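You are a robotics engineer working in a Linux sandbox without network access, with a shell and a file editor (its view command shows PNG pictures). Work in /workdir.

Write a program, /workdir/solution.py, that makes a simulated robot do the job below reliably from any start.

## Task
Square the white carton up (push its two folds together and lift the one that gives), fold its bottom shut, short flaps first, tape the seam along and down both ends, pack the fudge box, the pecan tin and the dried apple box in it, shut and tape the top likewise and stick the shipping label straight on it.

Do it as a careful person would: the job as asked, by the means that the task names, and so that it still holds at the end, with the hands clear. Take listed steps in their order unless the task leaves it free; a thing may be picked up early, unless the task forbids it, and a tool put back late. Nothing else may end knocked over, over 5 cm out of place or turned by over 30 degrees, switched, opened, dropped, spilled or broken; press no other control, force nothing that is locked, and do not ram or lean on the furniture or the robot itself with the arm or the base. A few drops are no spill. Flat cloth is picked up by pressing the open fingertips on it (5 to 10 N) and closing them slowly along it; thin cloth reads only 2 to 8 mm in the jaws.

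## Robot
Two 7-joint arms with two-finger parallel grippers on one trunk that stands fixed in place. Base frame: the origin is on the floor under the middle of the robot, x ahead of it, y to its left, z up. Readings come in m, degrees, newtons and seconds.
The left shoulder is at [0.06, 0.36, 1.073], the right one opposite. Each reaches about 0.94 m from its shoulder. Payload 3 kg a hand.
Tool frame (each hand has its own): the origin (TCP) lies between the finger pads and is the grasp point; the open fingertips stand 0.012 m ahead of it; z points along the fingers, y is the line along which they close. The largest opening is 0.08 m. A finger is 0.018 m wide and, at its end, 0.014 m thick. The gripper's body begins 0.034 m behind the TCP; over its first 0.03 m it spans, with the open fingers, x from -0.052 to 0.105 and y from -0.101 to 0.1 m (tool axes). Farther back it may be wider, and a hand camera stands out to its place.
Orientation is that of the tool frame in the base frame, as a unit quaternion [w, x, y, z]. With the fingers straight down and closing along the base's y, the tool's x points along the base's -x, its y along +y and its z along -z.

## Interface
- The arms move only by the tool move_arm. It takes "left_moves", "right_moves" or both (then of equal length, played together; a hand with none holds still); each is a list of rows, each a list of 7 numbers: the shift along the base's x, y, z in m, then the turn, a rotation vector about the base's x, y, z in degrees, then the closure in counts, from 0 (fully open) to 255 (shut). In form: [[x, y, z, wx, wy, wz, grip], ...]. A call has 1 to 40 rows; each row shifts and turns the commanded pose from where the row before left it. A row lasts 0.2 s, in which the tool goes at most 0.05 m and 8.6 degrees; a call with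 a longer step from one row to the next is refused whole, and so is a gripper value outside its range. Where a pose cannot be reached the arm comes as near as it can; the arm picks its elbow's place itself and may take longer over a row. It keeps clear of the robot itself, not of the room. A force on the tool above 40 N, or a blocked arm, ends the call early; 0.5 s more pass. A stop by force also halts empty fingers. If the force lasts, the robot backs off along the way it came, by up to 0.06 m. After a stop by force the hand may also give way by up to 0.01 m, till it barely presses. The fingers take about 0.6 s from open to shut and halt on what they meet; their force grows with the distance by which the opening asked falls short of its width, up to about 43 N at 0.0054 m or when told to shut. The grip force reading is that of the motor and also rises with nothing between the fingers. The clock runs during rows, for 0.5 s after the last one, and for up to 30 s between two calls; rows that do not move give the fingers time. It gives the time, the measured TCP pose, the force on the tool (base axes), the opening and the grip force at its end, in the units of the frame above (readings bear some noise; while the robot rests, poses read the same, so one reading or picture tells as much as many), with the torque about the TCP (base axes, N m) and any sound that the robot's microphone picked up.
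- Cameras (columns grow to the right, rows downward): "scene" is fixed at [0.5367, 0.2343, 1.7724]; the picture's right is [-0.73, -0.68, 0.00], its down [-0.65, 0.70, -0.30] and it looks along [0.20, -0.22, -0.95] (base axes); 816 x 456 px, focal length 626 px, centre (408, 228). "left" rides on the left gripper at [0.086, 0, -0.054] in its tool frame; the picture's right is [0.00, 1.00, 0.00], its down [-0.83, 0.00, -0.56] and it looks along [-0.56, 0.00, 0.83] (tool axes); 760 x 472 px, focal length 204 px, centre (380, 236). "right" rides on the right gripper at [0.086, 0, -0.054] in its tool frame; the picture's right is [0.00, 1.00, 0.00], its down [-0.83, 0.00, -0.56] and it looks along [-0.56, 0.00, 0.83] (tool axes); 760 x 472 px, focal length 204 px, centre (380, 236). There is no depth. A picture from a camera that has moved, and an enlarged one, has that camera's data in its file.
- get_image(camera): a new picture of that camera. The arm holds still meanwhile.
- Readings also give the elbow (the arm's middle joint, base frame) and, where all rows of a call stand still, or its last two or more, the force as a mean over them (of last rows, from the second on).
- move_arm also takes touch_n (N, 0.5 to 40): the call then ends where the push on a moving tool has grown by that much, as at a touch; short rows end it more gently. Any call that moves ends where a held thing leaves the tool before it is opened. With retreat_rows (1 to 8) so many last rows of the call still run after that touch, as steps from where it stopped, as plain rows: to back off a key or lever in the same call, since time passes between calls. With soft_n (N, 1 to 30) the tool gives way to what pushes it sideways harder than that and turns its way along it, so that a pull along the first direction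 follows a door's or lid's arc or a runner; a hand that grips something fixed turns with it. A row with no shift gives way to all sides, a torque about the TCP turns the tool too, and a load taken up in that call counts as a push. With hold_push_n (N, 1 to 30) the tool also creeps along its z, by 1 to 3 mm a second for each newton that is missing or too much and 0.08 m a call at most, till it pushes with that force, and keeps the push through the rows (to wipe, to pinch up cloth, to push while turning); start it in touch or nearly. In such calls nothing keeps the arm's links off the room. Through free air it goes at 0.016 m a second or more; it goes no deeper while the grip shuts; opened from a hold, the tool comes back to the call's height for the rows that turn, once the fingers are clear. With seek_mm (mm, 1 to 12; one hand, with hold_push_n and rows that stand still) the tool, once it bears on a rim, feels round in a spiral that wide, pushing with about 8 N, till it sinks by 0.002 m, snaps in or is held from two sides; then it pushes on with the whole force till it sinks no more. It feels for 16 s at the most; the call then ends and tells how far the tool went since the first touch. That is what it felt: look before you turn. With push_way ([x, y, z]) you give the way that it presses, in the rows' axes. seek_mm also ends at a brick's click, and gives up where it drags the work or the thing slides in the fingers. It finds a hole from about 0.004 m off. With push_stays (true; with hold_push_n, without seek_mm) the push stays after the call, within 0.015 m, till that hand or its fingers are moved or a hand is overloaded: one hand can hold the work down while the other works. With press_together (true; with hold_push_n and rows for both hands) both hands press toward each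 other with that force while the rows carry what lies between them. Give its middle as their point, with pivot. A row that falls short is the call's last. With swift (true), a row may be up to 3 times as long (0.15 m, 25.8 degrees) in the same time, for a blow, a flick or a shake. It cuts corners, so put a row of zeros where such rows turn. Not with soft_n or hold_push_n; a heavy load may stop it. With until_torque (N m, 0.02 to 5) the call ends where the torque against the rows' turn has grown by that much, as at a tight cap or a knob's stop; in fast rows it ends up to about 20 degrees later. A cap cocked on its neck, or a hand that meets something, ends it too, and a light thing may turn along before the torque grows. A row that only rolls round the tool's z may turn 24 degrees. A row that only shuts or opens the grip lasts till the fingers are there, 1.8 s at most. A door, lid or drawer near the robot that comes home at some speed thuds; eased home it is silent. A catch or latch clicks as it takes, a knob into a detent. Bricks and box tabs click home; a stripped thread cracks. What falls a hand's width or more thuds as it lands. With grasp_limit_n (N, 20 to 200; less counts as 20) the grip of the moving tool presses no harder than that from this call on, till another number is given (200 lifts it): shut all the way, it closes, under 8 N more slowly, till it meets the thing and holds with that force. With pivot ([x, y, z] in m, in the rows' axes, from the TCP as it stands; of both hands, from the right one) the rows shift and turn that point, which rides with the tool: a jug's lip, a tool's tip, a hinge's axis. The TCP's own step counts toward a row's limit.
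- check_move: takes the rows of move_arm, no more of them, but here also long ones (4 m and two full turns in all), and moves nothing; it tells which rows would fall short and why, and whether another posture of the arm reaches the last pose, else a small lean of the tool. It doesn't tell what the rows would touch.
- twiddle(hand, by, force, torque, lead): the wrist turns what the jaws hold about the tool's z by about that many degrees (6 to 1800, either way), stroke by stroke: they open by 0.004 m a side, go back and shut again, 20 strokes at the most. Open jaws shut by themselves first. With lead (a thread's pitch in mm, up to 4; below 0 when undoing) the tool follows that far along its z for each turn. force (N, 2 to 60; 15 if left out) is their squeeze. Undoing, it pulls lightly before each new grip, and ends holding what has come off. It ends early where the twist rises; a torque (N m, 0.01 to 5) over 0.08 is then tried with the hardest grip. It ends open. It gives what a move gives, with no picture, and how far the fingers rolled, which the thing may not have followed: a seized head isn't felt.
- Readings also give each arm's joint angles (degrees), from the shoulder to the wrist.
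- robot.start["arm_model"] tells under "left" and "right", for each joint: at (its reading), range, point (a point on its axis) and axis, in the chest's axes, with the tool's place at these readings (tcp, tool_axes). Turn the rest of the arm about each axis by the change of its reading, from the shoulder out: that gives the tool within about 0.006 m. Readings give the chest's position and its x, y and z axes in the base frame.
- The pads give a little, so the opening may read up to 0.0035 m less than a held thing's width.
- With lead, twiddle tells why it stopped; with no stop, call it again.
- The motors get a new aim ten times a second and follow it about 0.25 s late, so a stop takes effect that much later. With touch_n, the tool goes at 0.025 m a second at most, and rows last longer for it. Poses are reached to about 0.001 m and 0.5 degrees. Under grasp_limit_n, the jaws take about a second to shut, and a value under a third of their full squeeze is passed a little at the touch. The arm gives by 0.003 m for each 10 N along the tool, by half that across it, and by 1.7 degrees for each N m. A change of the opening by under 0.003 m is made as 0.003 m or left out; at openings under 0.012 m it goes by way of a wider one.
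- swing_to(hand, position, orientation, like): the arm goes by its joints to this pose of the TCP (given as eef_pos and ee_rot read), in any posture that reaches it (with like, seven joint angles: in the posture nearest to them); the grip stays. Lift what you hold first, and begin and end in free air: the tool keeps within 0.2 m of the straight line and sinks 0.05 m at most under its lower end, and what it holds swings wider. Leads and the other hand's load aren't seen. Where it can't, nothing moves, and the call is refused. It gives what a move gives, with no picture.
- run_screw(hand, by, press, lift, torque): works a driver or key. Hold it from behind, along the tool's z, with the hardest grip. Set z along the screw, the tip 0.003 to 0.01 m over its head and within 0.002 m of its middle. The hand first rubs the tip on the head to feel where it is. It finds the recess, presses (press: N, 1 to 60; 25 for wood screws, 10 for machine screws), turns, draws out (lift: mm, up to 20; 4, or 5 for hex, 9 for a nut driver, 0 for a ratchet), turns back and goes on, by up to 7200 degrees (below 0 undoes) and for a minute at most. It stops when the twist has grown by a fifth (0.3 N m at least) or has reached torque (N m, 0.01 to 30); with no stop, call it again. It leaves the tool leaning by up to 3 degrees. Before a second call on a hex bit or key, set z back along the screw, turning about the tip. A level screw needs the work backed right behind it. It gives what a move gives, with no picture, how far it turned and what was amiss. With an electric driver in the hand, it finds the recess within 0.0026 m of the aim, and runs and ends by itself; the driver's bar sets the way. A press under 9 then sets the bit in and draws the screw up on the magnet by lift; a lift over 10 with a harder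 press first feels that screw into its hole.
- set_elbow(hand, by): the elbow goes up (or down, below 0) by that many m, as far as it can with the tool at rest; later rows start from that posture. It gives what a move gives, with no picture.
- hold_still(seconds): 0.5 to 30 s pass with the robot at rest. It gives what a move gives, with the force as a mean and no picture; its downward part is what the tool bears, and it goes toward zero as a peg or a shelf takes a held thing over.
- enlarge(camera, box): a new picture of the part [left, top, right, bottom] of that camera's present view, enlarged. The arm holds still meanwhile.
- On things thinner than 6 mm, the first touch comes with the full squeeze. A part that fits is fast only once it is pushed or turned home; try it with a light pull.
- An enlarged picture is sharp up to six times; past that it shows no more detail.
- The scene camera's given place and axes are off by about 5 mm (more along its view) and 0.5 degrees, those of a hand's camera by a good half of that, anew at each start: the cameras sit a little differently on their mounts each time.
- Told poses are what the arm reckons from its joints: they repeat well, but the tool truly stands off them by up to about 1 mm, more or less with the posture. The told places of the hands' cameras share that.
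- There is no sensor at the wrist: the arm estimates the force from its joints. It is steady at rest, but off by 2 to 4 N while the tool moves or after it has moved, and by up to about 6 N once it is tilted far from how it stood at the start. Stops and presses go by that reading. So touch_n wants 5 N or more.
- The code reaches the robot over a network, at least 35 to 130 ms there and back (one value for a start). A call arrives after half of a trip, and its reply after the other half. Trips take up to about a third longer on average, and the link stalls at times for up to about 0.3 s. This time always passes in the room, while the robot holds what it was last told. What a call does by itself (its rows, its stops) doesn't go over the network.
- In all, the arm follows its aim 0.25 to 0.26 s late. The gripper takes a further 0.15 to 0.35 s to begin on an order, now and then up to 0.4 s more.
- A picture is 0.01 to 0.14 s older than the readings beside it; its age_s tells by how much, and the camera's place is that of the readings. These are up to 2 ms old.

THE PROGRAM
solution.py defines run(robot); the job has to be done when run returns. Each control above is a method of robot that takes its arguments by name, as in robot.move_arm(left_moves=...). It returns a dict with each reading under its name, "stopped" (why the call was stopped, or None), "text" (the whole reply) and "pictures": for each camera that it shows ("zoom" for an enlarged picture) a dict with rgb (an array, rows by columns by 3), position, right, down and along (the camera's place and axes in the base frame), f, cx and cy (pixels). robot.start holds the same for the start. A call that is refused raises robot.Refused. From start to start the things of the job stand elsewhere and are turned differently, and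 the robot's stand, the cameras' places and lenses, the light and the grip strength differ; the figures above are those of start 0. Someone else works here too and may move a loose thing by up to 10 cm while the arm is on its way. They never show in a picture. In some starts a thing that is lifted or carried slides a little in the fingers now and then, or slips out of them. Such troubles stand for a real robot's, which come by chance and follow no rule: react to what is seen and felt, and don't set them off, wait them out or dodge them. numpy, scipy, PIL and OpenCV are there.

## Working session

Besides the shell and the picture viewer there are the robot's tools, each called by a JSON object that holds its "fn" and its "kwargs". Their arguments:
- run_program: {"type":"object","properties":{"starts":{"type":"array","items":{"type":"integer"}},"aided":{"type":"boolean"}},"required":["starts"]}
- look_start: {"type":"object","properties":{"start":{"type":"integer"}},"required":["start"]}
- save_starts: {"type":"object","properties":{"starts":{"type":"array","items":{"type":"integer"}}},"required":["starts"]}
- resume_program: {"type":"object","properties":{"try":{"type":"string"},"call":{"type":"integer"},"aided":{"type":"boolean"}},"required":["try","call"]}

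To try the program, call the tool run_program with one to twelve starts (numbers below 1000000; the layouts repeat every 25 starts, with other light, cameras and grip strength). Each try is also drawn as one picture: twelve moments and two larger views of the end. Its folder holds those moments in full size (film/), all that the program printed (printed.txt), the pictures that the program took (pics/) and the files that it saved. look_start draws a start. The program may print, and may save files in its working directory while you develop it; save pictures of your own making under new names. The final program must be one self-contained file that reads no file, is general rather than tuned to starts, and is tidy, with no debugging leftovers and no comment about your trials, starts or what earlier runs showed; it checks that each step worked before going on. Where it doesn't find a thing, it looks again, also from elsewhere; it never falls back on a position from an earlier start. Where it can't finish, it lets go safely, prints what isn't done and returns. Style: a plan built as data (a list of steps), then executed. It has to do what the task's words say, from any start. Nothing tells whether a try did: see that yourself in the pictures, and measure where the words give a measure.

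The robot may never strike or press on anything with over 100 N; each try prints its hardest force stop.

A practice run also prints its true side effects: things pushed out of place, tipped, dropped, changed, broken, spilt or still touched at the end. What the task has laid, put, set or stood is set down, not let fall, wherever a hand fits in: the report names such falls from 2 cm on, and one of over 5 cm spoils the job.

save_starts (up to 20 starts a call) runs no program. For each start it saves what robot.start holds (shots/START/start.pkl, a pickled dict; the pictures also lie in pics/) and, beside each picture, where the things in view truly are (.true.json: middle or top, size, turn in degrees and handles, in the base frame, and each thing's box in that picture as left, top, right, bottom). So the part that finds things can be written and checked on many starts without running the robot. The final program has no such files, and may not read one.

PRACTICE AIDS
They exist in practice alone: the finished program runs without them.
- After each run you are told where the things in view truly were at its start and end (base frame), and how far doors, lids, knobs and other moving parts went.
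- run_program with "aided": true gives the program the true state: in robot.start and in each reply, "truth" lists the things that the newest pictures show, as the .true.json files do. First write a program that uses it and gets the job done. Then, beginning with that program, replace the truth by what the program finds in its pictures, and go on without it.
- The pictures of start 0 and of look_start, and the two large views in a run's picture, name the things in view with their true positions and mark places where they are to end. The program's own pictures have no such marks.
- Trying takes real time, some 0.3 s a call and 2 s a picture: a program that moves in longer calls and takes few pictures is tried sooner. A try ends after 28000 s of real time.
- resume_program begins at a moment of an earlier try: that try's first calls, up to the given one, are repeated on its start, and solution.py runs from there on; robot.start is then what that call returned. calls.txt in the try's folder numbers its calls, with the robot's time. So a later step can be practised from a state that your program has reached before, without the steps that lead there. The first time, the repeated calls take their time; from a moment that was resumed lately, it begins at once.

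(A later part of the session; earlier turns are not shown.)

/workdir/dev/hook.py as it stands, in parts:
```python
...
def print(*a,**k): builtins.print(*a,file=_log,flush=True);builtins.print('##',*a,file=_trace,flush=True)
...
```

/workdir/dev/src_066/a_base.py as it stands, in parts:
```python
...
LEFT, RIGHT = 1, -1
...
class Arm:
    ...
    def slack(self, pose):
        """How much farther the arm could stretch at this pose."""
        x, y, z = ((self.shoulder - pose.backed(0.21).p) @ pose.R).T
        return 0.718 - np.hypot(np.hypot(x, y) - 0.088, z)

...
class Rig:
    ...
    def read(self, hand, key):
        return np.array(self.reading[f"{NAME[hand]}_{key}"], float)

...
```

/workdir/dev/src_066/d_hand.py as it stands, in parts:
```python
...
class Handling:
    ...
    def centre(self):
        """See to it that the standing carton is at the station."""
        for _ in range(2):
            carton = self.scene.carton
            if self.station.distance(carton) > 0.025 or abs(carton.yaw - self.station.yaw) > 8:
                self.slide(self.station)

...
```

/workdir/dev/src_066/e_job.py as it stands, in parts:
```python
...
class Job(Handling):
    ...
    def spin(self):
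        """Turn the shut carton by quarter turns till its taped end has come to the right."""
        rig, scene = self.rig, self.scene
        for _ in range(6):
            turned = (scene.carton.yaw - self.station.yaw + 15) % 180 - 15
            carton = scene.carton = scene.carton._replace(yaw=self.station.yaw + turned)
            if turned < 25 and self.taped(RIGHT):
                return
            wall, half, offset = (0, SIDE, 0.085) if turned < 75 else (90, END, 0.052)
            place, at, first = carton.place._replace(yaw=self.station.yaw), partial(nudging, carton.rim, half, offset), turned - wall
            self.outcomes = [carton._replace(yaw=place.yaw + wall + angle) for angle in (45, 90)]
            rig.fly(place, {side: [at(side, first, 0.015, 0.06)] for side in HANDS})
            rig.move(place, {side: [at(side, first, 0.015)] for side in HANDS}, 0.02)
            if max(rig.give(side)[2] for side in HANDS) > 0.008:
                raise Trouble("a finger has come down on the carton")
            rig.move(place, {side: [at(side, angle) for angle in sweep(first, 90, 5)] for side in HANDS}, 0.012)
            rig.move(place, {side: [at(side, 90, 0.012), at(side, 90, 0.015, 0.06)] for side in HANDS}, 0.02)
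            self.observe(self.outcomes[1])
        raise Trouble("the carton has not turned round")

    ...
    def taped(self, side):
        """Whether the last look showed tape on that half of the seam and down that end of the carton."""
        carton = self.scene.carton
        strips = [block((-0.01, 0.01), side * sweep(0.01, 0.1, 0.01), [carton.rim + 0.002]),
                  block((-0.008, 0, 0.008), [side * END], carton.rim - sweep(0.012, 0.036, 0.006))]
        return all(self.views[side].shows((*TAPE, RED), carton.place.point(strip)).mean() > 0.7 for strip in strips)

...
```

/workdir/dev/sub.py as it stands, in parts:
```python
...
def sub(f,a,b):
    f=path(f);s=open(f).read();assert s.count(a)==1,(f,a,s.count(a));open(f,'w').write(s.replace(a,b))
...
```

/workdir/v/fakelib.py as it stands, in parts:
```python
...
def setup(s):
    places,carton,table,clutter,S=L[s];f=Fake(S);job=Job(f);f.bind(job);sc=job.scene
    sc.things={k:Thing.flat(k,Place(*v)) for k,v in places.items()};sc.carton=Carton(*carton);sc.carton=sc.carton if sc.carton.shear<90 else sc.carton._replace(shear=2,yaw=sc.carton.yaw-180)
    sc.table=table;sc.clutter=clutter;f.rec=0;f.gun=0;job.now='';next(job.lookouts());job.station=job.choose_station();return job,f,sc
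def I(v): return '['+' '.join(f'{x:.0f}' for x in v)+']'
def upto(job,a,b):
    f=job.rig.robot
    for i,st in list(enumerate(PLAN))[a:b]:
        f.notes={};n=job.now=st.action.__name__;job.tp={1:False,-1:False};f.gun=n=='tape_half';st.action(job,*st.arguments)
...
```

```bash
cd /workdir && cat src/a_base.py
```

```text
"""Square up a flat carton, shut and tape its bottom, pack it, shut and tape its top and label it.

Lengths are in metres and angles in degrees. Heights count from the table top. Each thing has its
own frame (a Place); in the carton's, x runs across it away from the robot and y along it to the left.
"""
import math
from collections import Counter, namedtuple
from contextlib import suppress
from functools import partial
from itertools import islice, product

import cv2
import numpy as np
from scipy.spatial.transform import Rotation

X, Y, Z = np.eye(3)
LEFT, RIGHT = 1, -1
HANDS = (LEFT, RIGHT)
NAME = {LEFT: "left", RIGHT: "right"}
TABLE_TOP = 0.74 * Z


class Trouble(Exception):
    """A step did not go as it should."""


# ---------------------------------------------------------------- geometry

def cos(angle):
    return math.cos(math.radians(angle))


def sin(angle):
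    return math.sin(math.radians(angle))


def wrap(angle, period=360):
    return (angle + period / 2) % period - period / 2


def bearing(v):
    return math.degrees(math.atan2(v[1], v[0]))


def vec(*values):
    return np.array(values, float)


def unit(v):
    return v / np.linalg.norm(v)


def rot(axis, angle):
    return cv2.Rodrigues(axis * math.radians(angle))[0]


def rotvec(R):
    return Rotation.from_matrix(R).as_rotvec(degrees=True)


def sweep(start, end, step):
    """Evenly spaced values from start to end, at most step apart."""
    return np.linspace(start, end, math.ceil(abs(end - start) / step) + 1)


def lean(side, angle):
    """Tool axes of a hand that leans out to that side from upright, its camera on the inside."""
    along = -Z * cos(angle) - side * Y * sin(angle)
    camera = Z * sin(angle) - side * Y * cos(angle)
    return np.column_stack([camera, np.cross(along, camera), along])


def reaching(angle):
    """Tool axes of a hand that points along x by that angle from straight down, its camera ahead."""
    return rot(Z, -90) @ lean(RIGHT, angle)


def block(xs, ys, zs):
    return np.array([(x, y, z) for x in xs for y in ys for z in zs], float)


def lattice(sides, spacing):
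    return block(*(sweep(*ends, spacing) for ends in sides))


def drum(x, y, radius, zs):
    return np.array([(x + radius * cos(a), y + radius * sin(a), z) for a in range(0, 360, 20) for z in zs])


class Pose(namedtuple("Pose", "p R w")):
    """A hand's position, axes and jaw opening."""

    def moved(self, shift):
        return Pose(self.p + shift, self.R, self.w)

    def turned(self, R):
        return Pose(R @ self.p, R @ self.R, self.w)

    def backed(self, distance):
        return self.moved(-distance * self.R[:, 2])

    def jaws(self, opening):
        return Pose(self.p, self.R, opening)


class Place(namedtuple("Place", "x y yaw")):
    """A frame that lies on the table."""

    def point(self, p):
        return np.asarray(p) @ rot(Z, self.yaw).T + (self.x, self.y, 0)

    def local(self, p):
        return (np.asarray(p) - (self.x, self.y, 0)) @ rot(Z, self.yaw)

    @property
    def inverse(self):
        return Place(*self.local((0, 0, 0))[:2], -self.yaw)

    def pose(self, pose):
        return pose.turned(rot(Z, self.yaw)).moved((self.x, self.y, 0))

    def shifted(self, x, y, turn=0):
        return Place(*self.point((x, y, 0))[:2], self.yaw + turn)

    def toward(self, other, part):
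        return Place(*(a + (b - a) * part for a, b in zip(self, other)))

    def distance(self, other):
        return math.hypot(self[0] - other[0], self[1] - other[1])


BASE = Place(0, 0, 0)


# ---------------------------------------------------------------- the robot

TIP, PAD, FINGER, OPEN = 0.0115, 0.009, 0.014, 0.08
HAND_BODY = [
    ((-0.022, 0.022), (-0.103, 0.103), (-0.11, -0.037)),
    ((-0.052, -0.028), (-0.016, 0.016), (-0.083, -0.048)),
    ((0.072, 0.112), (-0.016, 0.016), (-0.088, -0.052)),
    ((-0.042, 0.042), (-0.042, 0.042), (-0.29, -0.11)),
]
ELBOW_OUT = vec(-40, 40, 45, 105, 70, 60, 35)
EASY, CLEAR = 3, 0.22
POSTURES = [ELBOW_OUT, vec(0, 45, 0, 85, 0, 50, -40), vec(0, 45, 0, 85, 0, 50, -160)]


def finger_blocks(opening):
    half = opening / 2
    return [((-PAD, PAD), (side * (half + inner), side * (half + outer)), zs) for side in (1, -1)
            for inner, outer, zs in ((0, FINGER, (-0.008, TIP)), (0.005, 0.025, (-0.04, -0.02)))]


def tip_at(point, R, edge, opening):
    """The pose that puts the line x = edge of the fingertips at the point."""
    return Pose(point - R @ vec(edge, 0, TIP), R, opening)


def jacobian(tool, points, axes):
    return np.vstack([np.cross(axes, tool - points).T, 0.3 * axes.T])


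class Arm:
    """An arm's kinematics."""

    def __init__(self, model, chest, chest_axes):
        turn = np.array(chest_axes, float).T
        self.zero = np.array(model["at"], float)
        self.low, self.high = np.array(model["range"], float).T + ((2,), (-2,))
        self.points = np.array(model["point"]) @ turn.T + chest
        self.axes = np.array([unit(turn @ axis) for axis in model["axis"]])
        self.tcp = turn @ model["tcp"] + chest
        self.tool = Rotation.from_matrix(turn @ np.array(model["tool_axes"]).T).as_matrix()
        self.shoulder = self.points[0]

    def forward(self, joints):
        """The tool's position and axes, and each joint's point and axis."""
        R, shift = np.eye(3), np.zeros(3)
        points, axes = np.empty((2, 7, 3))
        for i, angle in enumerate(joints - self.zero):
            points[i], axes[i] = R @ self.points[i] + shift, R @ self.axes[i]
            R = R @ rot(self.axes[i], angle)
            shift = points[i] - R @ self.points[i]
        return R @ self.tcp + shift, R @ self.tool, points, axes

    def solve(self, pose, joints, rounds=25, keep_elbow=False):
        """Joint angles near the given ones that reach the pose, and by how much they miss it."""
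        joints = np.array(joints, float)
        for _ in range(rounds):
            p, R, points, axes = self.forward(joints)
            error = np.r_[pose.p - p, 0.3 * cv2.Rodrigues(pose.R @ R.T)[0].ravel()]
            miss = np.linalg.norm(error)
            if miss < 3e-4:
                break
            error *= min(1, 0.08 / miss)
            rates = jacobian(p, points, axes)
            rates[:, 2] *= not keep_elbow
            for _ in range(2):
                change = rates.T @ np.linalg.solve(rates @ rates.T + 4e-4 * np.eye(6), error)
                stuck = np.where(change < 0, joints <= self.low, joints >= self.high)
                if not stuck.any():
                    break
                rates[:, stuck] = 0
            joints = np.clip(joints + np.degrees(change), self.low, self.high)
        return joints, miss

    def margin(self, joints):
        return np.minimum(joints - self.low, self.high - joints).min()

    def follow(self, poses, joints):
        """The joint angles after tracking the poses, and the strain of that: over EASY the arm may fall short."""
        strain = 0
        for pose in poses:
            reached, miss = self.solve(pose, joints)
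            leap, margin = np.abs(reached - joints).max(), self.margin(reached)
            strain = max(strain, 2000 * max(0, miss - 0.0005) + 0.1 * max(0, leap - 25) + 0.15 * max(0, 15 - margin))
            joints = reached
        return joints, strain

    def swivel(self, pose, joints, way):
        """The postures for the pose that follow one another as the elbow swings one way."""
        postures, heading = [], way * np.eye(7)[2]
        for _ in range(12):
            p, _, points, axes = self.forward(joints)
            idle = np.linalg.svd(jacobian(p, points, axes))[2][-1]
            heading = idle * np.sign(idle @ heading)
            joints, miss = self.solve(pose, np.clip(joints + 15 * heading, self.low, self.high))
            if miss > 0.001 or abs(joints[0]) > 115:
                break
            postures.append(joints)
        return postures

    def reaches(self, pose):
        """Whether some posture takes the pose well within the joints' ranges."""
        found = (self.solve(pose, start, 50) for start in POSTURES)
        return self.slack(pose) > 0.004 and any(miss < 0.001 and self.margin(joints) > 6 for joints, miss in found)

    def slack(self, pose):
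        """How much farther the arm could stretch at this pose."""
        x, y, z = ((self.shoulder - pose.backed(0.21).p) @ pose.R).T
        return 0.718 - np.hypot(np.hypot(x, y) - 0.088, z)

    def drawn_in(self, pose):
        """The pose, moved level toward the shoulder if it would stretch the arm out."""
        return pose.moved(unit((self.shoulder - pose.backed(0.21).p) * (1, 1, 0)) * max(0, 0.012 - self.slack(pose)))


def between(start, end, long_way=False):
    """Poses that tip the tool over by the shortest way and roll it the short or the long way round."""
    axis = np.cross(start.R[:, 2], end.R[:, 2])
    tilt = math.degrees(math.atan2(np.linalg.norm(axis), start.R[:, 2] @ end.R[:, 2]))
    axis = unit(axis) if tilt > 1e-3 else X
    roll = rotvec((rot(axis, tilt) @ start.R).T @ end.R)[2]
    roll -= 360 * np.sign(roll) * long_way
    count = int(max(np.linalg.norm(end.p - start.p) / 0.045, math.hypot(tilt, roll) / 8.3)) + 1
    return [Pose(start.p + (end.p - start.p) * part, rot(axis, tilt * part) @ start.R @ rot(Z, roll * part), end.w)
            for part in np.arange(1, count + 1) / count]


def line(poses):
    return [pose for start, end in zip(poses, poses[1:]) for pose in between(start, end)]


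def over(start, goal, height=0.28):
    """The corners of a way to the goal that keeps at least so high."""
    return [pose.moved(Z * (height - pose.p[2])) for pose in (start, goal) if pose.p[2] < height - 0.01] + [goal]


class Rig:
    """The robot's controls, in terms of poses."""

    def __init__(self, robot):
        self.robot, self.reading = robot, robot.start
        chest = np.array(robot.start["chest position"]) - TABLE_TOP
        self.arms = {h: Arm(robot.start["arm_model"][NAME[h]], chest, robot.start["chest axes"]) for h in HANDS}
        self.aim = {h: self.pose(h) for h in HANDS}

    def read(self, hand, key):
        return np.array(self.reading[f"{NAME[hand]}_{key}"], float)

    def pose(self, hand):
        R = Rotation.from_quat(np.roll(self.read(hand, "ee_rot"), -1)).as_matrix()
        return Pose(self.read(hand, "eef_pos") - TABLE_TOP, R, self.opening(hand))

    def opening(self, hand):
        return float(self.read(hand, "gripper_width"))

    def joints(self, hand):
        return self.read(hand, "joint angles")

    def force(self, hand):
        return self.read(hand, "mean force" if f"{NAME[hand]}_mean force" in self.reading else "force")

    def give(self, hand):
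        """How far the hand is held off its aim."""
        return self.pose(hand).p - self.aim[hand].p

    def resync(self, hands):
        for hand in hands:
            self.aim[hand] = self.pose(hand).jaws(self.aim[hand].w)

    def note(self, reading):
        self.reading = reading
        if reading["stopped"]:
            self.resync(HANDS)
            raise Trouble(f"a move was stopped ({reading['stopped']})")

    def move(self, place, paths, step=0.04, turn=8, **options):
        """Take each hand in straight lines through its poses, which are given in the place's frame."""
        rows = {hand: [] for hand in paths}
        for i in range(max(map(len, paths.values()))):
            legs = {}
            for hand, path in paths.items():
                start, end = self.aim[hand], place.pose(path[min(i, len(path) - 1)])
                legs[hand], self.aim[hand] = np.r_[end.p - start.p, rotvec(end.R @ start.R.T)], end
            count = max(math.ceil(max(np.linalg.norm(leg[:3]) / step, np.linalg.norm(leg[3:]) / turn, 1) - 1e-6)
                        for leg in legs.values())
            for hand, leg in legs.items():
                closure = float(np.clip(255 * (1 - self.aim[hand].w / OPEN), 0, 255))
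                rows[hand] += [(leg / count).tolist() + [closure]] * count
        for first in range(0, max(map(len, rows.values())), 40):
            moves = {f"{NAME[hand]}_moves": rows[hand][first:first + 40] for hand in paths}
            self.note(self.robot.move_arm(**moves, **options))
        short = [hand for hand in paths if np.linalg.norm(self.give(hand)) > 0.025]
        if short:
            self.resync(short)
            raise Trouble(f"the {NAME[short[0]]} hand fell short of its aim")

    def route(self, hand, poses, then=(), direct=False):
        """A way through the poses that suits the joints, also for the poses that follow then, and its strain."""
        arm, legs = self.arms[hand], list(zip([self.aim[hand], *poses], poses))
        turning = np.argmax([np.linalg.norm(rotvec(end.R @ start.R.T)) for start, end in legs])
        choices = []
        for long_way in (False, True):
            path = [pose for index, leg in enumerate(legs) for pose in between(*leg, long_way and index == turning)]
            path[:-1] = [arm.drawn_in(pose) if pose.p[2] > CLEAR else pose for pose in path[:-1]]
            joints, strain = arm.follow(path + line([poses[-1], *then]), self.joints(hand))
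            choices.append((strain + 2.5 * long_way + 0.3 * max(0, abs(joints[6] + 45) - 150), long_way, path, strain))
            if direct or choices[0][0] < 2.5:
                break
        return min(choices)[2:]

    def fly(self, place, paths, then=None, direct=False):
        """Go fast through free air, in a way that also suits the paths that follow then."""
        routes, later = {}, {}
        for hand, path in paths.items():
            later[hand] = [place.pose(pose) for pose in then[hand]] if then else []
            route = self.route(hand, [place.pose(pose) for pose in path], later[hand], direct)[0]
            self.limber(hand, route + later[hand])
            routes[hand] = self.vault(hand, route, later[hand])
        self.move(BASE, routes, 0.049, 8.5)
        for hand, route in routes.items():
            if np.linalg.norm(self.give(hand)) > 0.006 or np.linalg.norm(rotvec(self.pose(hand).R.T @ route[-1].R)) > 2.5:
                self.resync([hand])
                self.move(BASE, {hand: route[-1:]})
            self.limber(hand, later[hand])

    def swing(self, hand, pose, like):
        """Go by the joints to the pose, in the posture nearest to the given one; tell whether there was a way to it."""
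        orientation = np.roll(Rotation.from_matrix(pose.R).as_quat(), 1)
        try:
            self.note(self.robot.swing_to(hand=NAME[hand], position=(pose.p + TABLE_TOP).tolist(),
                                          orientation=orientation.tolist(), like=like.tolist()))
        except self.robot.Refused:
            return False
        self.aim[hand] = pose.jaws(self.aim[hand].w)
        return True

    def settle(self, hand, posture):
        """Take the posture where the hand is, unless the arm nearly has it."""
        if np.abs(self.joints(hand) - posture).max() > 40:
            self.swing(hand, self.aim[hand], posture)

    def limber(self, hand, poses):
        """If the coming poses would strain the arm and the hand is well clear, swing the elbow to where it suits them."""
        arm, joints, start = self.arms[hand], self.joints(hand), self.aim[hand]
        path = line([start, *poses])
        least, best = arm.follow(path, joints)[1], []
        for way in (1, -1) if least > EASY / 2 and start.p[2] > CLEAR else ():
            postures = arm.swivel(start, joints, way)
            for count in range(2, len(postures) + 1, 2):
                if (cost := arm.follow(path, postures[count - 1])[1] + 0.2 * count) < least:
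                    least, best = cost, postures[:count]
        for posture in best[::-6][::-1]:
            self.swing(hand, start, posture)

    def vault(self, hand, route, later):
        """If the route is too much for the arm, go by the joints over its high part. Give what is left of it."""
        arm, high = self.arms[hand], [index for index, pose in enumerate(route) if pose.p[2] > CLEAR]
        later = line([route[-1], *later])
        strain = arm.follow(route + later, self.joints(hand))[1]
        if not high or strain < 2 * EASY:
            return route
        rest = route[high[-1]:]
        postures = [arm.solve(rest[0], start, 60)[0] for start in POSTURES]
        strains = [arm.follow(rest + later, posture)[1] for posture in postures]
        if min(strains) > strain / 2:
            return route
        self.move(BASE, {hand: route[:high[0] + 1]}, 0.049, 8.5)
        return rest if self.swing(hand, rest[0], postures[np.argmin(strains)]) else route[high[0]:]

    def shift(self, hand, by, step=0.04):
        self.move(BASE, {hand: [self.aim[hand].moved(by)]}, step)

    def grip(self, hands, opening, **options):
        self.move(BASE, {hand: [self.aim[hand].jaws(opening)] for hand in hands}, **options)

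    def solids(self, camera):
        """The parts of the robot that may stand in the view of a hand's camera."""
        parts = []
        for hand in HANDS:
            pose, joints = self.pose(hand), self.arms[hand].forward(self.joints(hand))[2]
            fingers = [block(*sides) for sides in finger_blocks(pose.w)]
            near = [np.vstack(fingers[:2]), np.vstack(fingers[2:])]
            if hand != camera:
                near += [block(*sides) for sides in HAND_BODY]
                bulk = block(*[(-0.06, 0.06)] * 3)
                parts.append(np.vstack([joints[3] + bulk, joints[5] + bulk]))
            parts += [points @ pose.R.T + pose.p for points in near]
        return parts

    def picture(self, hand):
        return self.robot.get_image(camera=NAME[hand])["pictures"][NAME[hand]]
```

```bash
cd /workdir && cat src/c_poses.py && cat v/fakelib.py && cat fake.sh && cat mk.py
```

```text
# ---------------------------------------------------------------- hand poses, in the frames of the things

SURVEY = {LEFT: Pose(vec(0.66, 0.52, 0.42), lean(LEFT, 34), OPEN), RIGHT: Pose(vec(0.66, -0.2, 0.42), lean(RIGHT, 34), OPEN)}
HOME = {LEFT: Pose(vec(0.05, 0.25, 0.3), lean(LEFT, 65), OPEN), RIGHT: Pose(vec(-0.07, -0.25, 0.3), lean(RIGHT, 65), OPEN)}
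PEERING = {side: Pose(vec(0, side * 0.18, 0.3), lean(side, 40), OPEN) for side in HANDS}
SQUARE = 72
FOLD = (LENGTH + WIDTH) / 2
# While the carton rises: its shear, the squeeze, and the lean and height of the left hand.
RISE = np.array([(2, 0.009, 15, 0.003), (7, 0.009, 15, 0.003), (10, 0.008, 15, 0.003), (16, 0.005, 19, 0.005),
                 (25, 0.004, 25, 0.007), (40, 0.003, 35, 0.0125), (55, 0.002, 45, 0.022), (70, 0.002, 55, 0.03),
                 (80, 0.001, 62, 0.035), (90, 0.0005, 62, 0.035)])
DRAGGING = tip_at(vec(0, -0.025, 0.005), lean(LEFT, 0), 0, 0.07)
GUN_GRASP = Pose(vec(-0.095, -0.0256, 0.035), reaching(30), 0.06)
LABEL_LINE = -0.028
PACKING_TILT = 12
# Where along the carton each of the goods had best lie, and where the hand fits in, upright or dipped sideways.
PACKING_ORDER = {FUDGE: -0.05, TIN: 0.04, APPLE: -0.05}
SLOTS = [(y, 0) for y in sweep(-0.05, 0.05, 0.01)] + [(side * y, side * 20) for side in HANDS for y in (0.037, 0.046, 0.055)]


def both(path):
    return {side: path(side) for side in HANDS}


def gun_grasps(gun, neat):
    """Poses for taking the gun as it lies on either side at the origin, best first: by the handle, then by the roller."""
    mirror = vec(1, cos(GUN_RESTS[gun.stance][0]), 1)
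    if neat:
        return [GUN_GRASP._replace(p=GUN_GRASP.p * mirror)]
    return [Pose(GUN_GRASP.p * mirror + offset * X, rot(X, roll) @ rot(Z, turn) @ reaching(tilt), 0.06) for roll in (0, 12, -12)
            for offset in (0.015, -0.02, -0.06) for turn, tilt in ((180, -8), (180, 20), (0, 30), (0, 5))] + [
        Pose(ROLLER * mirror + 0.016 * Z, rot(Z, turn) @ reaching(tilt), 0.06) for tilt in (15, 35, 50) for turn in range(-90, 271, 20)]


def grasps(thing, neat):
    """Poses for taking a thing that rests at the origin, best first. Jaws that close askew turn it to their line."""
    if thing.name == GUN:
        return gun_grasps(thing, neat)
    length, width, height = thing.size
    spare = max(0, length - width) / 2
    slants = [(0, 0, PACKING_TILT, 0)] if neat else [
        *product((0, 28, -28), (0, 12, -12, 22, -22, 30, -30), (PACKING_TILT, 0, 25, 38, -12, 50), sorted({0, -spare, spare}, key=abs)),
        *product((40, -40, 47, -47), (0, 12, -12), (50, 60), [-spare])]
    turns = sorted(range(0, 360, max(15, thing.period)), key=lambda turn: abs(wrap(thing.yaw + turn + 20)))
    return [Pose(vec(offset, 0, height - (0 if neat else 0.005)), rot(Z, skew) @ rot(X, roll) @ reaching(tilt),
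                 OPEN if skew else min(width + 0.022, OPEN)).turned(rot(Z, turn)) for skew, roll, tilt, offset in slants for turn in turns]


def hovering(pose):
    return pose.moved(0.11 * Z).jaws(OPEN)


def packing(y, z, dip):
    return Pose(vec(-0.012, y, z), rot(X, dip) @ reaching(PACKING_TILT), 0)


def squaring(shear, slide, gap=0):
    """Both hands at the folds of a rising carton, in the frame it had when flat."""
    squeeze, tilt, height = (np.interp(shear, RISE[:, 0], column) for column in RISE.T[1:])
    slid = slide * max(0, 1 - cos(shear) / cos(40))
    inset = (height * cos(shear) / sin(shear) if shear > 30 else 0) - BOARD * sin(shear)
    foot = FOLD - slid - inset - squeeze + gap
    head = FOLD - LENGTH - slid - WIDTH * cos(shear) - BOARD * sin(shear) + squeeze - gap
    return {LEFT: tip_at(vec(0, foot, height), lean(LEFT, tilt), PAD, 0.03),
            RIGHT: tip_at(vec(0, head, 0.0035 + 0.146 * sin(shear)), lean(RIGHT, 20), PAD, 0.03)}


def locking(angle, gap=0):
    """The shut left fingers as they fold in the near short flap of the squared, lying carton."""
    along, normal = vec(-cos(angle), -sin(angle), 0), vec(-sin(angle), cos(angle), 0)
    R = rot(Z, max(15, (angle - 30) * 0.62)) @ lean(LEFT, 72)
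    corners = block((-PAD, PAD), (-FINGER, FINGER), [0]) @ R.T
    point = vec(-0.0455, LENGTH / 2, 0.095) + 0.06 * along + normal * (BOARD + gap - (corners @ normal).min())
    return tip_at(point, R, 0, 0)


def lifting(rim, angle, opening, lift=0):
    """The left hand on the upper flap of a lying carton that is turned up by the angle."""
    half = (rim + FLAP) / 2
    pinch = Pose(vec(SIDE - BOARD / 2, 0.06, half - 0.011), lean(LEFT, 40), opening).turned(rot(Y, angle - 90))
    return pinch.moved(Z * (SIDE * cos(angle) + half * sin(angle) + lift))


def clasping(side, angle, squeeze, lift=0):
    """A hand on an end wall of the carton that is turned from its flaps onto its side by the angle."""
    point = rot(Y, angle) @ vec(-0.05, side * (END - squeeze), 0.06) + Z * (SIDE * sin(angle) + 0.09 * cos(angle) + lift)
    roll = rot(Y, angle - 75)
    return tip_at(point + PAD * roll @ Z, roll @ lean(side, 81), PAD, 0.02)


def pushing_in(side, rim, angle, gap=0):
    """Fingertips on the outside of a short flap."""
    along, normal = vec(0, -side * sin(angle), cos(angle)), vec(0, side * cos(angle), sin(angle))
    R = lean(side, 70)
    gap += BOARD + max(0, -2 * PAD * R[:, 0] @ normal)
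    point = vec(0, side * LENGTH / 2, rim - 0.003) + along * np.interp(angle, (-65, 0), (0.056, 0.036)) + gap * normal
    return tip_at(point, R, -PAD, 0.05)


def pushing_out(side, rim, angle, gap=0):
    """Fingertips on the inside of a short flap that is folded out by the angle."""
    along, normal = vec(0, side * sin(angle), cos(angle)), vec(0, -side * cos(angle), sin(angle))
    point = vec(0, side * LENGTH / 2, rim - 0.005) + 0.058 * along + normal * (gap + 0.006 * cos(min(90, 3 * angle)))
    return tip_at(point, lean(side, 20), -PAD, 0.04)


def bridging(rim, y, z):
    """The open left hand, with a finger over each short flap."""
    return tip_at(vec(0.005, y, rim + z), rot(Z, 180) @ reaching(18), -PAD, OPEN)


def pinching(side, carton, angle, opening, tilt, out=0):
    """The left hand on the end of the far long flap, or the right one on that of the near one."""
    hinge = vec(side * WIDTH / 2, side * (0.096 + out - WIDTH / 2 * cos(carton.shear)), carton.rim + 0.0005)
    return Pose(vec(side * BOARD / 2, 0, 0.058), lean(side, tilt), opening).turned(rot(Y, -side * angle)).moved(hinge)


def holding(rim, z, opening, out=0):
    """The right hand over the end of the seam, with a finger on each long flap."""
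    return tip_at(vec(0, -0.085 - out, rim + z), lean(RIGHT, 55), -PAD, opening)


def backing(carton, z, gap=0.003):
    """The right fingertips behind the end wall."""
    return Place(0, -END - gap, carton.shear - 90).pose(tip_at((carton.rim + z) * Z, lean(RIGHT, 55), PAD, 0.07))


def sliding(side, carton, gap):
    """A hand on a long flap of the spread carton, or on an end wall of another; it has hold where the gap is below zero."""
    if carton.spread:
        return pinching(side, carton, carton.far if side == LEFT else carton.near, 0.04 * (gap >= 0), 72, max(0, gap))
    return tip_at(vec(0, side * (END + gap), carton.rim - 0.014), lean(side, 79), PAD, 0.06)


def nudging(rim, half, offset, side, angle, gap=0, lift=0):
    """Shut fingers against a wall near its corner, for turning the carton on the spot."""
    R = lean(LEFT, 25) if side == LEFT else rot(Z, -30) @ lean(RIGHT, 35)
    normal = side * rot(Z, angle) @ X
    along = np.cross(Z, normal)
    tips = block((-PAD, PAD), (-FINGER, FINGER), (-0.008, TIP)) @ R.T
    point = normal * (half + gap - (tips @ normal).min()) + along * (offset - tips.mean(0) @ along)
    return Pose(point + Z * (rim + lift - 0.022 - tips[:, 2].min()), R, 0)


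def rolling(y, z, slant):
    """The hand that has the gun's roller at (0, y, z) and its handle slanted to the left from upright."""
    axes = np.column_stack([vec(0, -sin(slant), -cos(slant)), vec(0, -cos(slant), sin(slant)), -X])
    return GUN_GRASP.jaws(0).moved(-ROLLER).turned(axes).moved(vec(0, y, z))


def poising(rim):
    """The hand with the gun beside the carton, turned to where the elbow can swing freely."""
    return Place(0.02, 0.19, -25).pose(rolling(0, rim + 0.05, 40))


def passing(roll=0):
    """The left hand as it holds the gun up, and the right one at the handle's end, rolled round it."""
    left = Place(0.67, -0.18, -30).pose(rolling(0, 0.11, 10))
    axes = left.R @ GUN_GRASP.R.T
    end = vec(HANDLE[0, 0] + 0.008, *HANDLE.mean(axis=0)[1:])
    return left, Pose(left.p + axes @ (end - GUN_GRASP.p), axes @ rot(X, roll) @ reaching(90), 0)


def nipping(x, z, opening=0, pitch=42):
    """Jaws above one another that point along x and down by the pitch."""
    return Pose(vec(x, 0, z), reaching(90 - pitch) @ rot(Z, 90), opening)


def peeling(x, z, opening=0):
    """The jaws at the free edge of the label on its feeder, shifted by x and z."""
    return nipping(LABEL[0, 0] + x, LABEL[0, 2] + z, opening)


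def sticking(y, z, opening=0, pitch=35):
    """The right hand with the label, over the near half of the lid."""
    return nipping(y, ON_BOTTOM + z, opening, pitch).turned(rot(Z, 90)).moved(LABEL_LINE * X)


def dabbing(y, z, opening=0.04):
    """The left fingertips over the label on the lid."""
    return tip_at(vec(LABEL_LINE, y, ON_BOTTOM + z), lean(LEFT, 40), -PAD, opening)


HAND_POINTS = np.vstack([lattice(sides, 0.02) for sides in HAND_BODY])


def hand_points(pose):
    return np.vstack([HAND_POINTS] + [block(*sides) for sides in finger_blocks(pose.w)]) @ pose.R.T + pose.p


def ceiling(points):
    """A chart of how high a thing may stand without meeting the points."""
    chart = np.ones(GRID.shape[:2], np.float32)
    np.minimum.at(chart.reshape(-1), cells(np.arange(chart.size).reshape(chart.shape), points), points[:, 2])
    return cv2.erode(chart, np.ones((5, 5)))


def pokes(points, limit):
    """Whether any of the points stands higher than the chart allows."""
    return (cells(limit, points) < points[..., 2] + 0.003).any(axis=-1)


LID = lattice(((-SIDE, SIDE), (-END, END), (ON_BOTTOM, ON_BOTTOM)), 0.015)
# How low the carton and the hands come around the place where it is worked on.
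WORK_ROOM = np.vstack([[rot(Z, turn) @ (0.133, 0, 0) for turn in range(0, 360, 6)]] + [lattice((xs, ys, (z, z)), 0.015) for xs, ys, z in [
    ((-0.1, 0.1), (-0.12, 0.12), 0.0),
    ((-0.12, 0.12), (-0.12, 0.12), 0.06),
    ((-0.1, 0.1), (-0.19, 0.19), 0.05),
    ((-0.08, 0.08), (-0.21, 0.21), 0.015),
    ((-0.12, -0.06), (-0.26, 0.26), 0.045),
    ((-0.24, -0.14), (-0.22, -0.12), 0.03),
    ((0.14, 0.22), (0.12, 0.22), 0.05),
]])
import inspect,glob,pickle,os,time,traceback
exec(compile(''.join(open(f).read() for f in sorted(glob.glob('src/*.py'))),'sol','exec'))
from PIL import Image
np.set_printoptions(precision=3,suppress=True,linewidth=170)
L=pickle.load(open('dev/layouts.pkl','rb'));VERB=os.environ.get('V');L[11][0][GUN]=(.9,.56,-20);L[11][3][(GRID[...,1]>.46)&(GRID[...,0]<1.05)]=0
class Fake:
    class Refused(Exception): pass
    def __init__(s,S): s.start=S;s.t=0;s.calls=0;s.pics=0;s.notes={};s.pts=[]
    def bind(s,job):
        s.job=job;s.q={h:job.rig.joints(h) for h in HANDS};s.aim=dict(job.rig.aim)
    def note(s,k,v,extra=''):
        if k not in s.notes: s.notes[k]=[0,extra,'<'.join(f'{x.function}:{x.lineno-x.frame.f_code.co_firstlineno}' for x in inspect.stack(0) if hasattr(Job,x.function) and x.function!='travel')]
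        s.notes[k][0]=max(s.notes[k][0],round(float(v),3))
    def reply(s):
        r={'stopped':None}
        for h in HANDS:
            a=s.aim[h];n=NAME[h];r.update({n+'_eef_pos':a.p+TABLE_TOP,n+'_ee_rot':np.roll(Rotation.from_matrix(a.R).as_quat(),1),n+'_gripper_width':a.w,n+'_joint angles':s.q[h],n+'_mean force':[0,0,0]})
        return r
    def check(s,chart):
        P={}
        for h in HANDS:
            a=s.aim[h];J=s.job.rig.arms[h].forward(s.q[h])[2];ball=np.vstack([np.eye(3),-np.eye(3)])
            P[h]=np.vstack([hand_points(a),J[5]+ball*.055,(J[5]*.7+J[3]*.3)+ball*.06]);p=P[h]
            pen=(cells(chart,p)-p[:,2])*cells(s.job.scene.table,p)
            if pen.max()>.002 and not(pen[:len(HAND_POINTS)].max()<=.002 and pen[-12:].max()<=.002): s.note('hit'+NAME[h][0],pen.max(),p[pen.argmax()])
            if s.rec: s.pts.append(s.job.station.local(p[p[:,2]<.1]))
        d=np.linalg.norm(P[1][::5,None]-P[-1][::5],axis=2).min()
        if d<.012: s.note('hands',.012-d)
    def move_arm(s,left_moves=None,right_moves=None,**kw):
        s.calls+=1;chart=s.job.scene.heights(but=['carton']+[GUN]*s.gun+list(s.job.held or ())[:1],margin=0)
        for i in range(len(left_moves or right_moves)):
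            for h,rows in((LEFT,left_moves),(RIGHT,right_moves)):
                if not rows: continue
                r=np.array(rows[i]);assert np.linalg.norm(r[:3])<=.05 and np.linalg.norm(r[3:6])<=8.6
                a=s.aim[h];a=s.aim[h]=Pose(a.p+r[:3],Rotation.from_rotvec(r[3:6],degrees=True).as_matrix()@a.R,.08*(1-r[6]/255))
                q,miss=s.job.rig.arms[h].solve(a,s.q[h],40)
                if abs(q-s.q[h]).max()>35: s.note('jump'+NAME[h][0],abs(q-s.q[h]).max(),I(q))
                s.q[h]=q
                if miss>.002: s.note('miss'+NAME[h][0],miss,I(q)+f' {s.job.rig.arms[h].slack(a):.3f}')
            s.t+=.2
            if i%2==0: s.check(chart)
        s.check(chart);s.t+=.5;return s.reply()
    def swing_to(s,hand,position,orientation,like):
        h=LEFT if hand=='left' else RIGHT;s.aim[h]=a=Pose(np.array(position)-TABLE_TOP,Rotation.from_quat(np.roll(orientation,-1)).as_matrix(),s.aim[h].w)
        q,miss=s.job.rig.arms[h].solve(a,like,100);s.t+=6;s.note('sw'+hand[0],abs(q-s.q[h]).max().round(),I(q))
        if VERB: print('    swing',hand,s.q[h].round(),q.round())
        s.q[h]=q
        if miss>.002: s.note('swing',miss,q.round())
        return s.reply()
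def look(self,*c): self.rig.robot.pics+=len(c);return [type("V",(),{"shows":lambda *a:np.zeros(1)})()]
Scene.look=look;Scene.confirms=Scene.seek=lambda *a,**k:True
Scene.fit_carton=lambda self,v,g,*a,**k:(g[0],Match(1,0,0))
Job.check_held=lambda s:None;Job.pinch=lambda s,*h:s.rig.grip(h,0)
Job.taped=lambda s,side:s.tp[side]
Job.labelled=lambda s:s.tp.get(0,s.now=="press_label") or s.tp.update({0:True})
_rt=Job.roll_tape
def rt(s): _rt(s);s.tp[LEFT]=True
Job.roll_tape=rt
_ob=Job.observe
def ob(s,*g,**k):
    if s.now=='spin': s.tp[RIGHT]=True
    if s.now in('stand_up','clear_table') and g: g=g[-1:]
    if s.now=='lay_down': g=s.outcomes
    return _ob(s,*g,**k)
Job.observe=ob
def feel(self,place,poses,d,f): self.rig.move(place,{LEFT:poses[:6]});return 5
Job.feel=feel
if os.path.exists('dev/fake_more.py'): exec(open('dev/fake_more.py').read())

def setup(s):
    places,carton,table,clutter,S=L[s];f=Fake(S);job=Job(f);f.bind(job);sc=job.scene
    sc.things={k:Thing.flat(k,Place(*v)) for k,v in places.items()};sc.carton=Carton(*carton);sc.carton=sc.carton if sc.carton.shear<90 else sc.carton._replace(shear=2,yaw=sc.carton.yaw-180)
    sc.table=table;sc.clutter=clutter;f.rec=0;f.gun=0;job.now='';next(job.lookouts());job.station=job.choose_station();return job,f,sc
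def I(v): return '['+' '.join(f'{x:.0f}' for x in v)+']'
def upto(job,a,b):
    f=job.rig.robot
    for i,st in list(enumerate(PLAN))[a:b]:
        f.notes={};n=job.now=st.action.__name__;job.tp={1:False,-1:False};f.gun=n=='tape_half';st.action(job,*st.arguments)
import zlib,base64
def rich(x):
    if isinstance(x,tuple) and x and isinstance(x[0],str) and x[0][0]=='@': return globals()[x[0][1:]](*x[1])
    if isinstance(x,dict): return {k:rich(v) for k,v in x.items()}
    return x
def resume(run,ck):
    r,s=run.split('_');n,S,st=pickle.load(open(f'runs/{int(r):03d}_start{s}/ck_{ck}.pkl','rb'));f=Fake(S);job=Job(f)
    J,Sc,R=map(rich,pickle.loads(zlib.decompress(base64.b64decode(st))));vars(job).update(J);vars(job.scene).update(Sc);vars(job.rig).update(R)
    f.bind(job);f.rec=0;f.gun=0;job.now='';job.tp={1:False,-1:False};return job,f,job.scene
def chartpic(job,extra=()):
    sc=job.scene;h=sc.heights(margin=0);im=np.dstack([sc.table*90+(h>0)*100,np.clip(h*1400,0,255),np.clip(h*1400,0,255)+(ceiling(job.station.point(WORK_ROOM))<.06)*(h==0)*120]).astype(np.uint8)
    for p in extra: im[footprint(p)]=(0,255,0)
    return cv2.resize(np.ascontiguousarray(im[::-1,::-1]),None,fx=2,fy=2,interpolation=0)
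#!/bin/bash
export OMP_NUM_THREADS=1 OPENBLAS_NUM_THREADS=1
L=${1:-range(25)}
S="list($L)[::2]" timeout 570 python3 -u - < v/fake.py > v/o1.txt 2>&1 &
O=v/b.png S="list($L)[1::2]" timeout 570 python3 -u - < v/fake.py > v/o2.txt 2>&1; wait; cat v/o1.txt v/o2.txt | grep -vE "(return_gun|clear_table) \[[^{]*$" | cut -c1-200
import sys,glob,pickle,base64,py_compile,os
cfg={k:eval(v) for k,v in(a.split('=') for a in sys.argv[1:] if '=' in a)}
s=''.join(open(f).read() for f in sorted(glob.glob('src/*.py')))
if 'final' not in sys.argv:
    if 'run' in cfg:
        d=glob.glob(f"runs/{cfg['run']:03d}_start{cfg.get('s','*')}")[0];n,start,state=pickle.load(open(f"{d}/ck_{cfg.get('ck',cfg['first'])}.pkl",'rb'))
        cfg.update(call=n,start=base64.b64encode(pickle.dumps(start)),state=state);print('resume',os.path.basename(d),'call',n)
    s+='\nCFG='+repr(cfg)+'\n'+open('dev/truth.py').read()+(open('dev/extra.py').read() if 'extra' in sys.argv else '')+open('dev/hook.py').read()
open('solution.py','w').write(s);py_compile.compile('solution.py',doraise=True)
```

View /workdir/v/a.png

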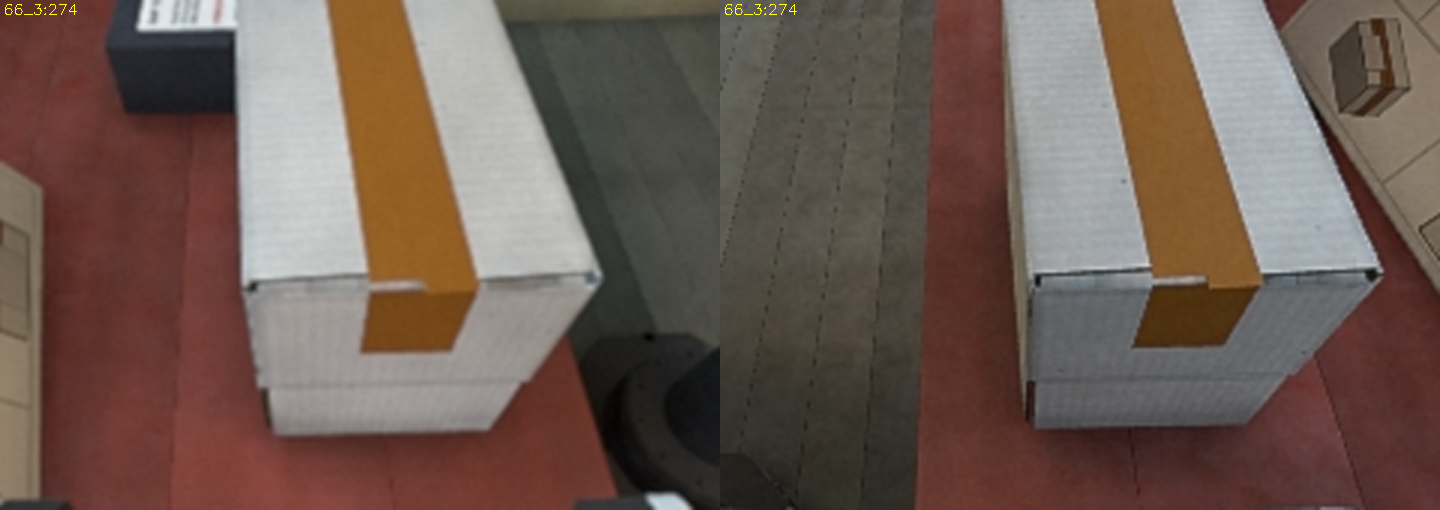

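```bash
cd /workdir && cat dev/sub.py && cat > /tmp/e.py <<'EOF'
exec(open('dev/sub.py').read())
sub('e','''            turned = (scene.carton.yaw - self.station.yaw + 15) % 180 - 15
            carton = scene.carton = scene.carton._replace(yaw=self.station.yaw + turned)
            if turned < 25 and self.taped(RIGHT):
                return
''','''            scene.carton = scene.carton._replace(yaw=self.station.yaw + (scene.carton.yaw - self.station.yaw + 15) % 180 - 15)
            if scene.carton.yaw < self.station.yaw + 25:
                if self.taped(RIGHT):
                    return
                self.centre()
            carton, turned = scene.carton, scene.carton.yaw - self.station.yaw
''')
EOF
python3 - < /tmp/e.py
cat > /tmp/t.py <<'EOF'
exec(open('v/fakelib.py').read())
for s in (2,18):
    job,f,sc=setup(s)
    print(s,job.station,sc.carton)
    upto(job,1,2);print('after clear',I(f.q[1]),I(f.q[-1]),sc.carton,f.notes)
    upto(job,2,3);print('after square',I(f.q[1]),I(f.q[-1]),sc.carton,f.notes)
    mv=f.move_arm
    def m(**k):
        r=mv(**k);print('   ',f.aim[1].p,I(f.q[1]),round(job.rig.arms[1].slack(f.aim[1]),3));return r
    f.move_arm=m
    upto(job,3,4);print(f.notes)
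EOF
python3 - < /tmp/t.py 2>&1 | cut -c1-260
```

```text
import glob,re
def path(f): return glob.glob(f'src/{f}_*.py')[0] if len(f)==1 else f
def sub(f,a,b):
    f=path(f);s=open(f).read();assert s.count(a)==1,(f,a,s.count(a));open(f,'w').write(s.replace(a,b))
def redef(f,name,new,indent='    '):
    f=path(f)
    s=open(f).read();m=re.search(r'^'+indent+'def '+name+r'\(.*?\n(?=\n*(?:'+indent+r'\S|\S|\Z))',s,re.S|re.M);assert m,name
    new=new.strip('\n');open(f,'w').write(s[:m.start()]+new+'\n'+s[m.end():] if new else s[:m.start()]+s[m.end():].lstrip('\n'))
2 Place(x=np.float64(0.6150000000000004), y=np.float64(0.17000000000000104), yaw=0) Carton(x=np.float64(0.592891584107132), y=np.float64(0.31194390101779107), yaw=22.0, shear=2, near=0, far=0, left=0, right=0, rim=0.176, lying=True)
after clear [-62 36 49 99 37 80 61] [-52 8 70 131 77 56 53] Carton(x=np.float64(0.592891584107132), y=np.float64(0.31194390101779107), yaw=22.0, shear=2, near=0, far=0, left=0, right=0, rim=0.176, lying=True) {'swl': [48.0, '[-59 34 45 99 39 81 60]', 'go_home:
after square [-72 46 64 100 24 74 69] [-49 7 67 131 77 57 53] Carton(x=np.float64(0.6172581276953046), y=np.float64(0.2516345893195099), yaw=22.0, shear=85, near=0, far=0, left=50, right=0, rim=0.176, lying=True) {'swl': [20.0, '[-46 29 28 98 47 86 56]', 'squa
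    [0.441 0.28  0.155] [-117 97 31 172 -59 -31 -0] 0.517
    [0.489 0.264 0.155] [-107 97 45 166 -48 -31 4] 0.472
    [0.489 0.264 0.155] [-107 97 45 166 -48 -31 4] 0.472
    [0.692 0.23  0.244] [-42 32 51 107 20 50 81] 0.17
    [0.692 0.23  0.244] [-42 32 51 107 20 50 81] 0.17
    [0.692 0.269 0.29 ] [-47 28 53 105 21 57 80] 0.16
    [0.665 0.42  0.3  ] [-66 39 55 99 32 78 64] 0.141
{'jumpl': [50.637, '[-106 90 79 172 -0 -31 9]', 'stand_up:8'], 'missl': [0.095, '[-106 90 79 172 -0 -31 9] 0.502', 'stand_up:8']}
18 Place(x=np.float64(0.6600000000000004), y=np.float64(0.18500000000000116), yaw=5) Carton(x=np.float64(0.658009777596634), y=np.float64(0.3438535112866251), yaw=8.0, shear=2, near=0, far=0, left=0, right=0, rim=0.176, lying=True)
after clear [-60 37 46 96 38 77 63] [-18 18 34 116 68 61 57] Carton(x=np.float64(0.658009777596634), y=np.float64(0.3438535112866251), yaw=8.0, shear=2, near=0, far=0, left=0, right=0, rim=0.176, lying=True) {'swl': [43.0, '[-59 36 45 96 39 78 63]', 'go_home:8
after square [-63 39 51 96 35 76 65] [-27 20 45 116 64 58 58] Carton(x=np.float64(0.6670623876959962), y=np.float64(0.2794408434770733), yaw=8.0, shear=85, near=0, far=0, left=50, right=0, rim=0.176, lying=True) {'swl': [20.0, '[-44 31 26 95 49 84 58]', 'squar
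    [0.503 0.349 0.155] [-88 35 61 157 117 61 -100] 0.455
    [0.545 0.323 0.155] [-79 40 60 150 123 58 -103] 0.42
    [0.545 0.323 0.155] [-79 40 60 150 123 58 -103] 0.42
    [0.731 0.251 0.244] [-39 47 56 89 162 -31 -80] 0.142
    [0.731 0.251 0.244] [-34 42 44 87 162 -31 -95] 0.142
    [0.728 0.29  0.29 ] [-47 45 62 93 162 -31 -78] 0.135
    [0.727 0.293 0.29 ] [-46 42 59 93 162 -31 -92] 0.136
    [0.688 0.438 0.3  ] [-50 32 33 95 46 82 59] 0.131
{'missl': [0.349, '[-58 49 76 97 162 -31 -86] 0.280', 'stand_up:11'], 'jumpl': [38.893, '[-44 52 65 90 162 -31 -74]', 'stand_up:11'], 'swl': [151.0, '[-50 32 33 95 46 82 59]', 'go_home:6<observe:3<stand_up:14']}
```

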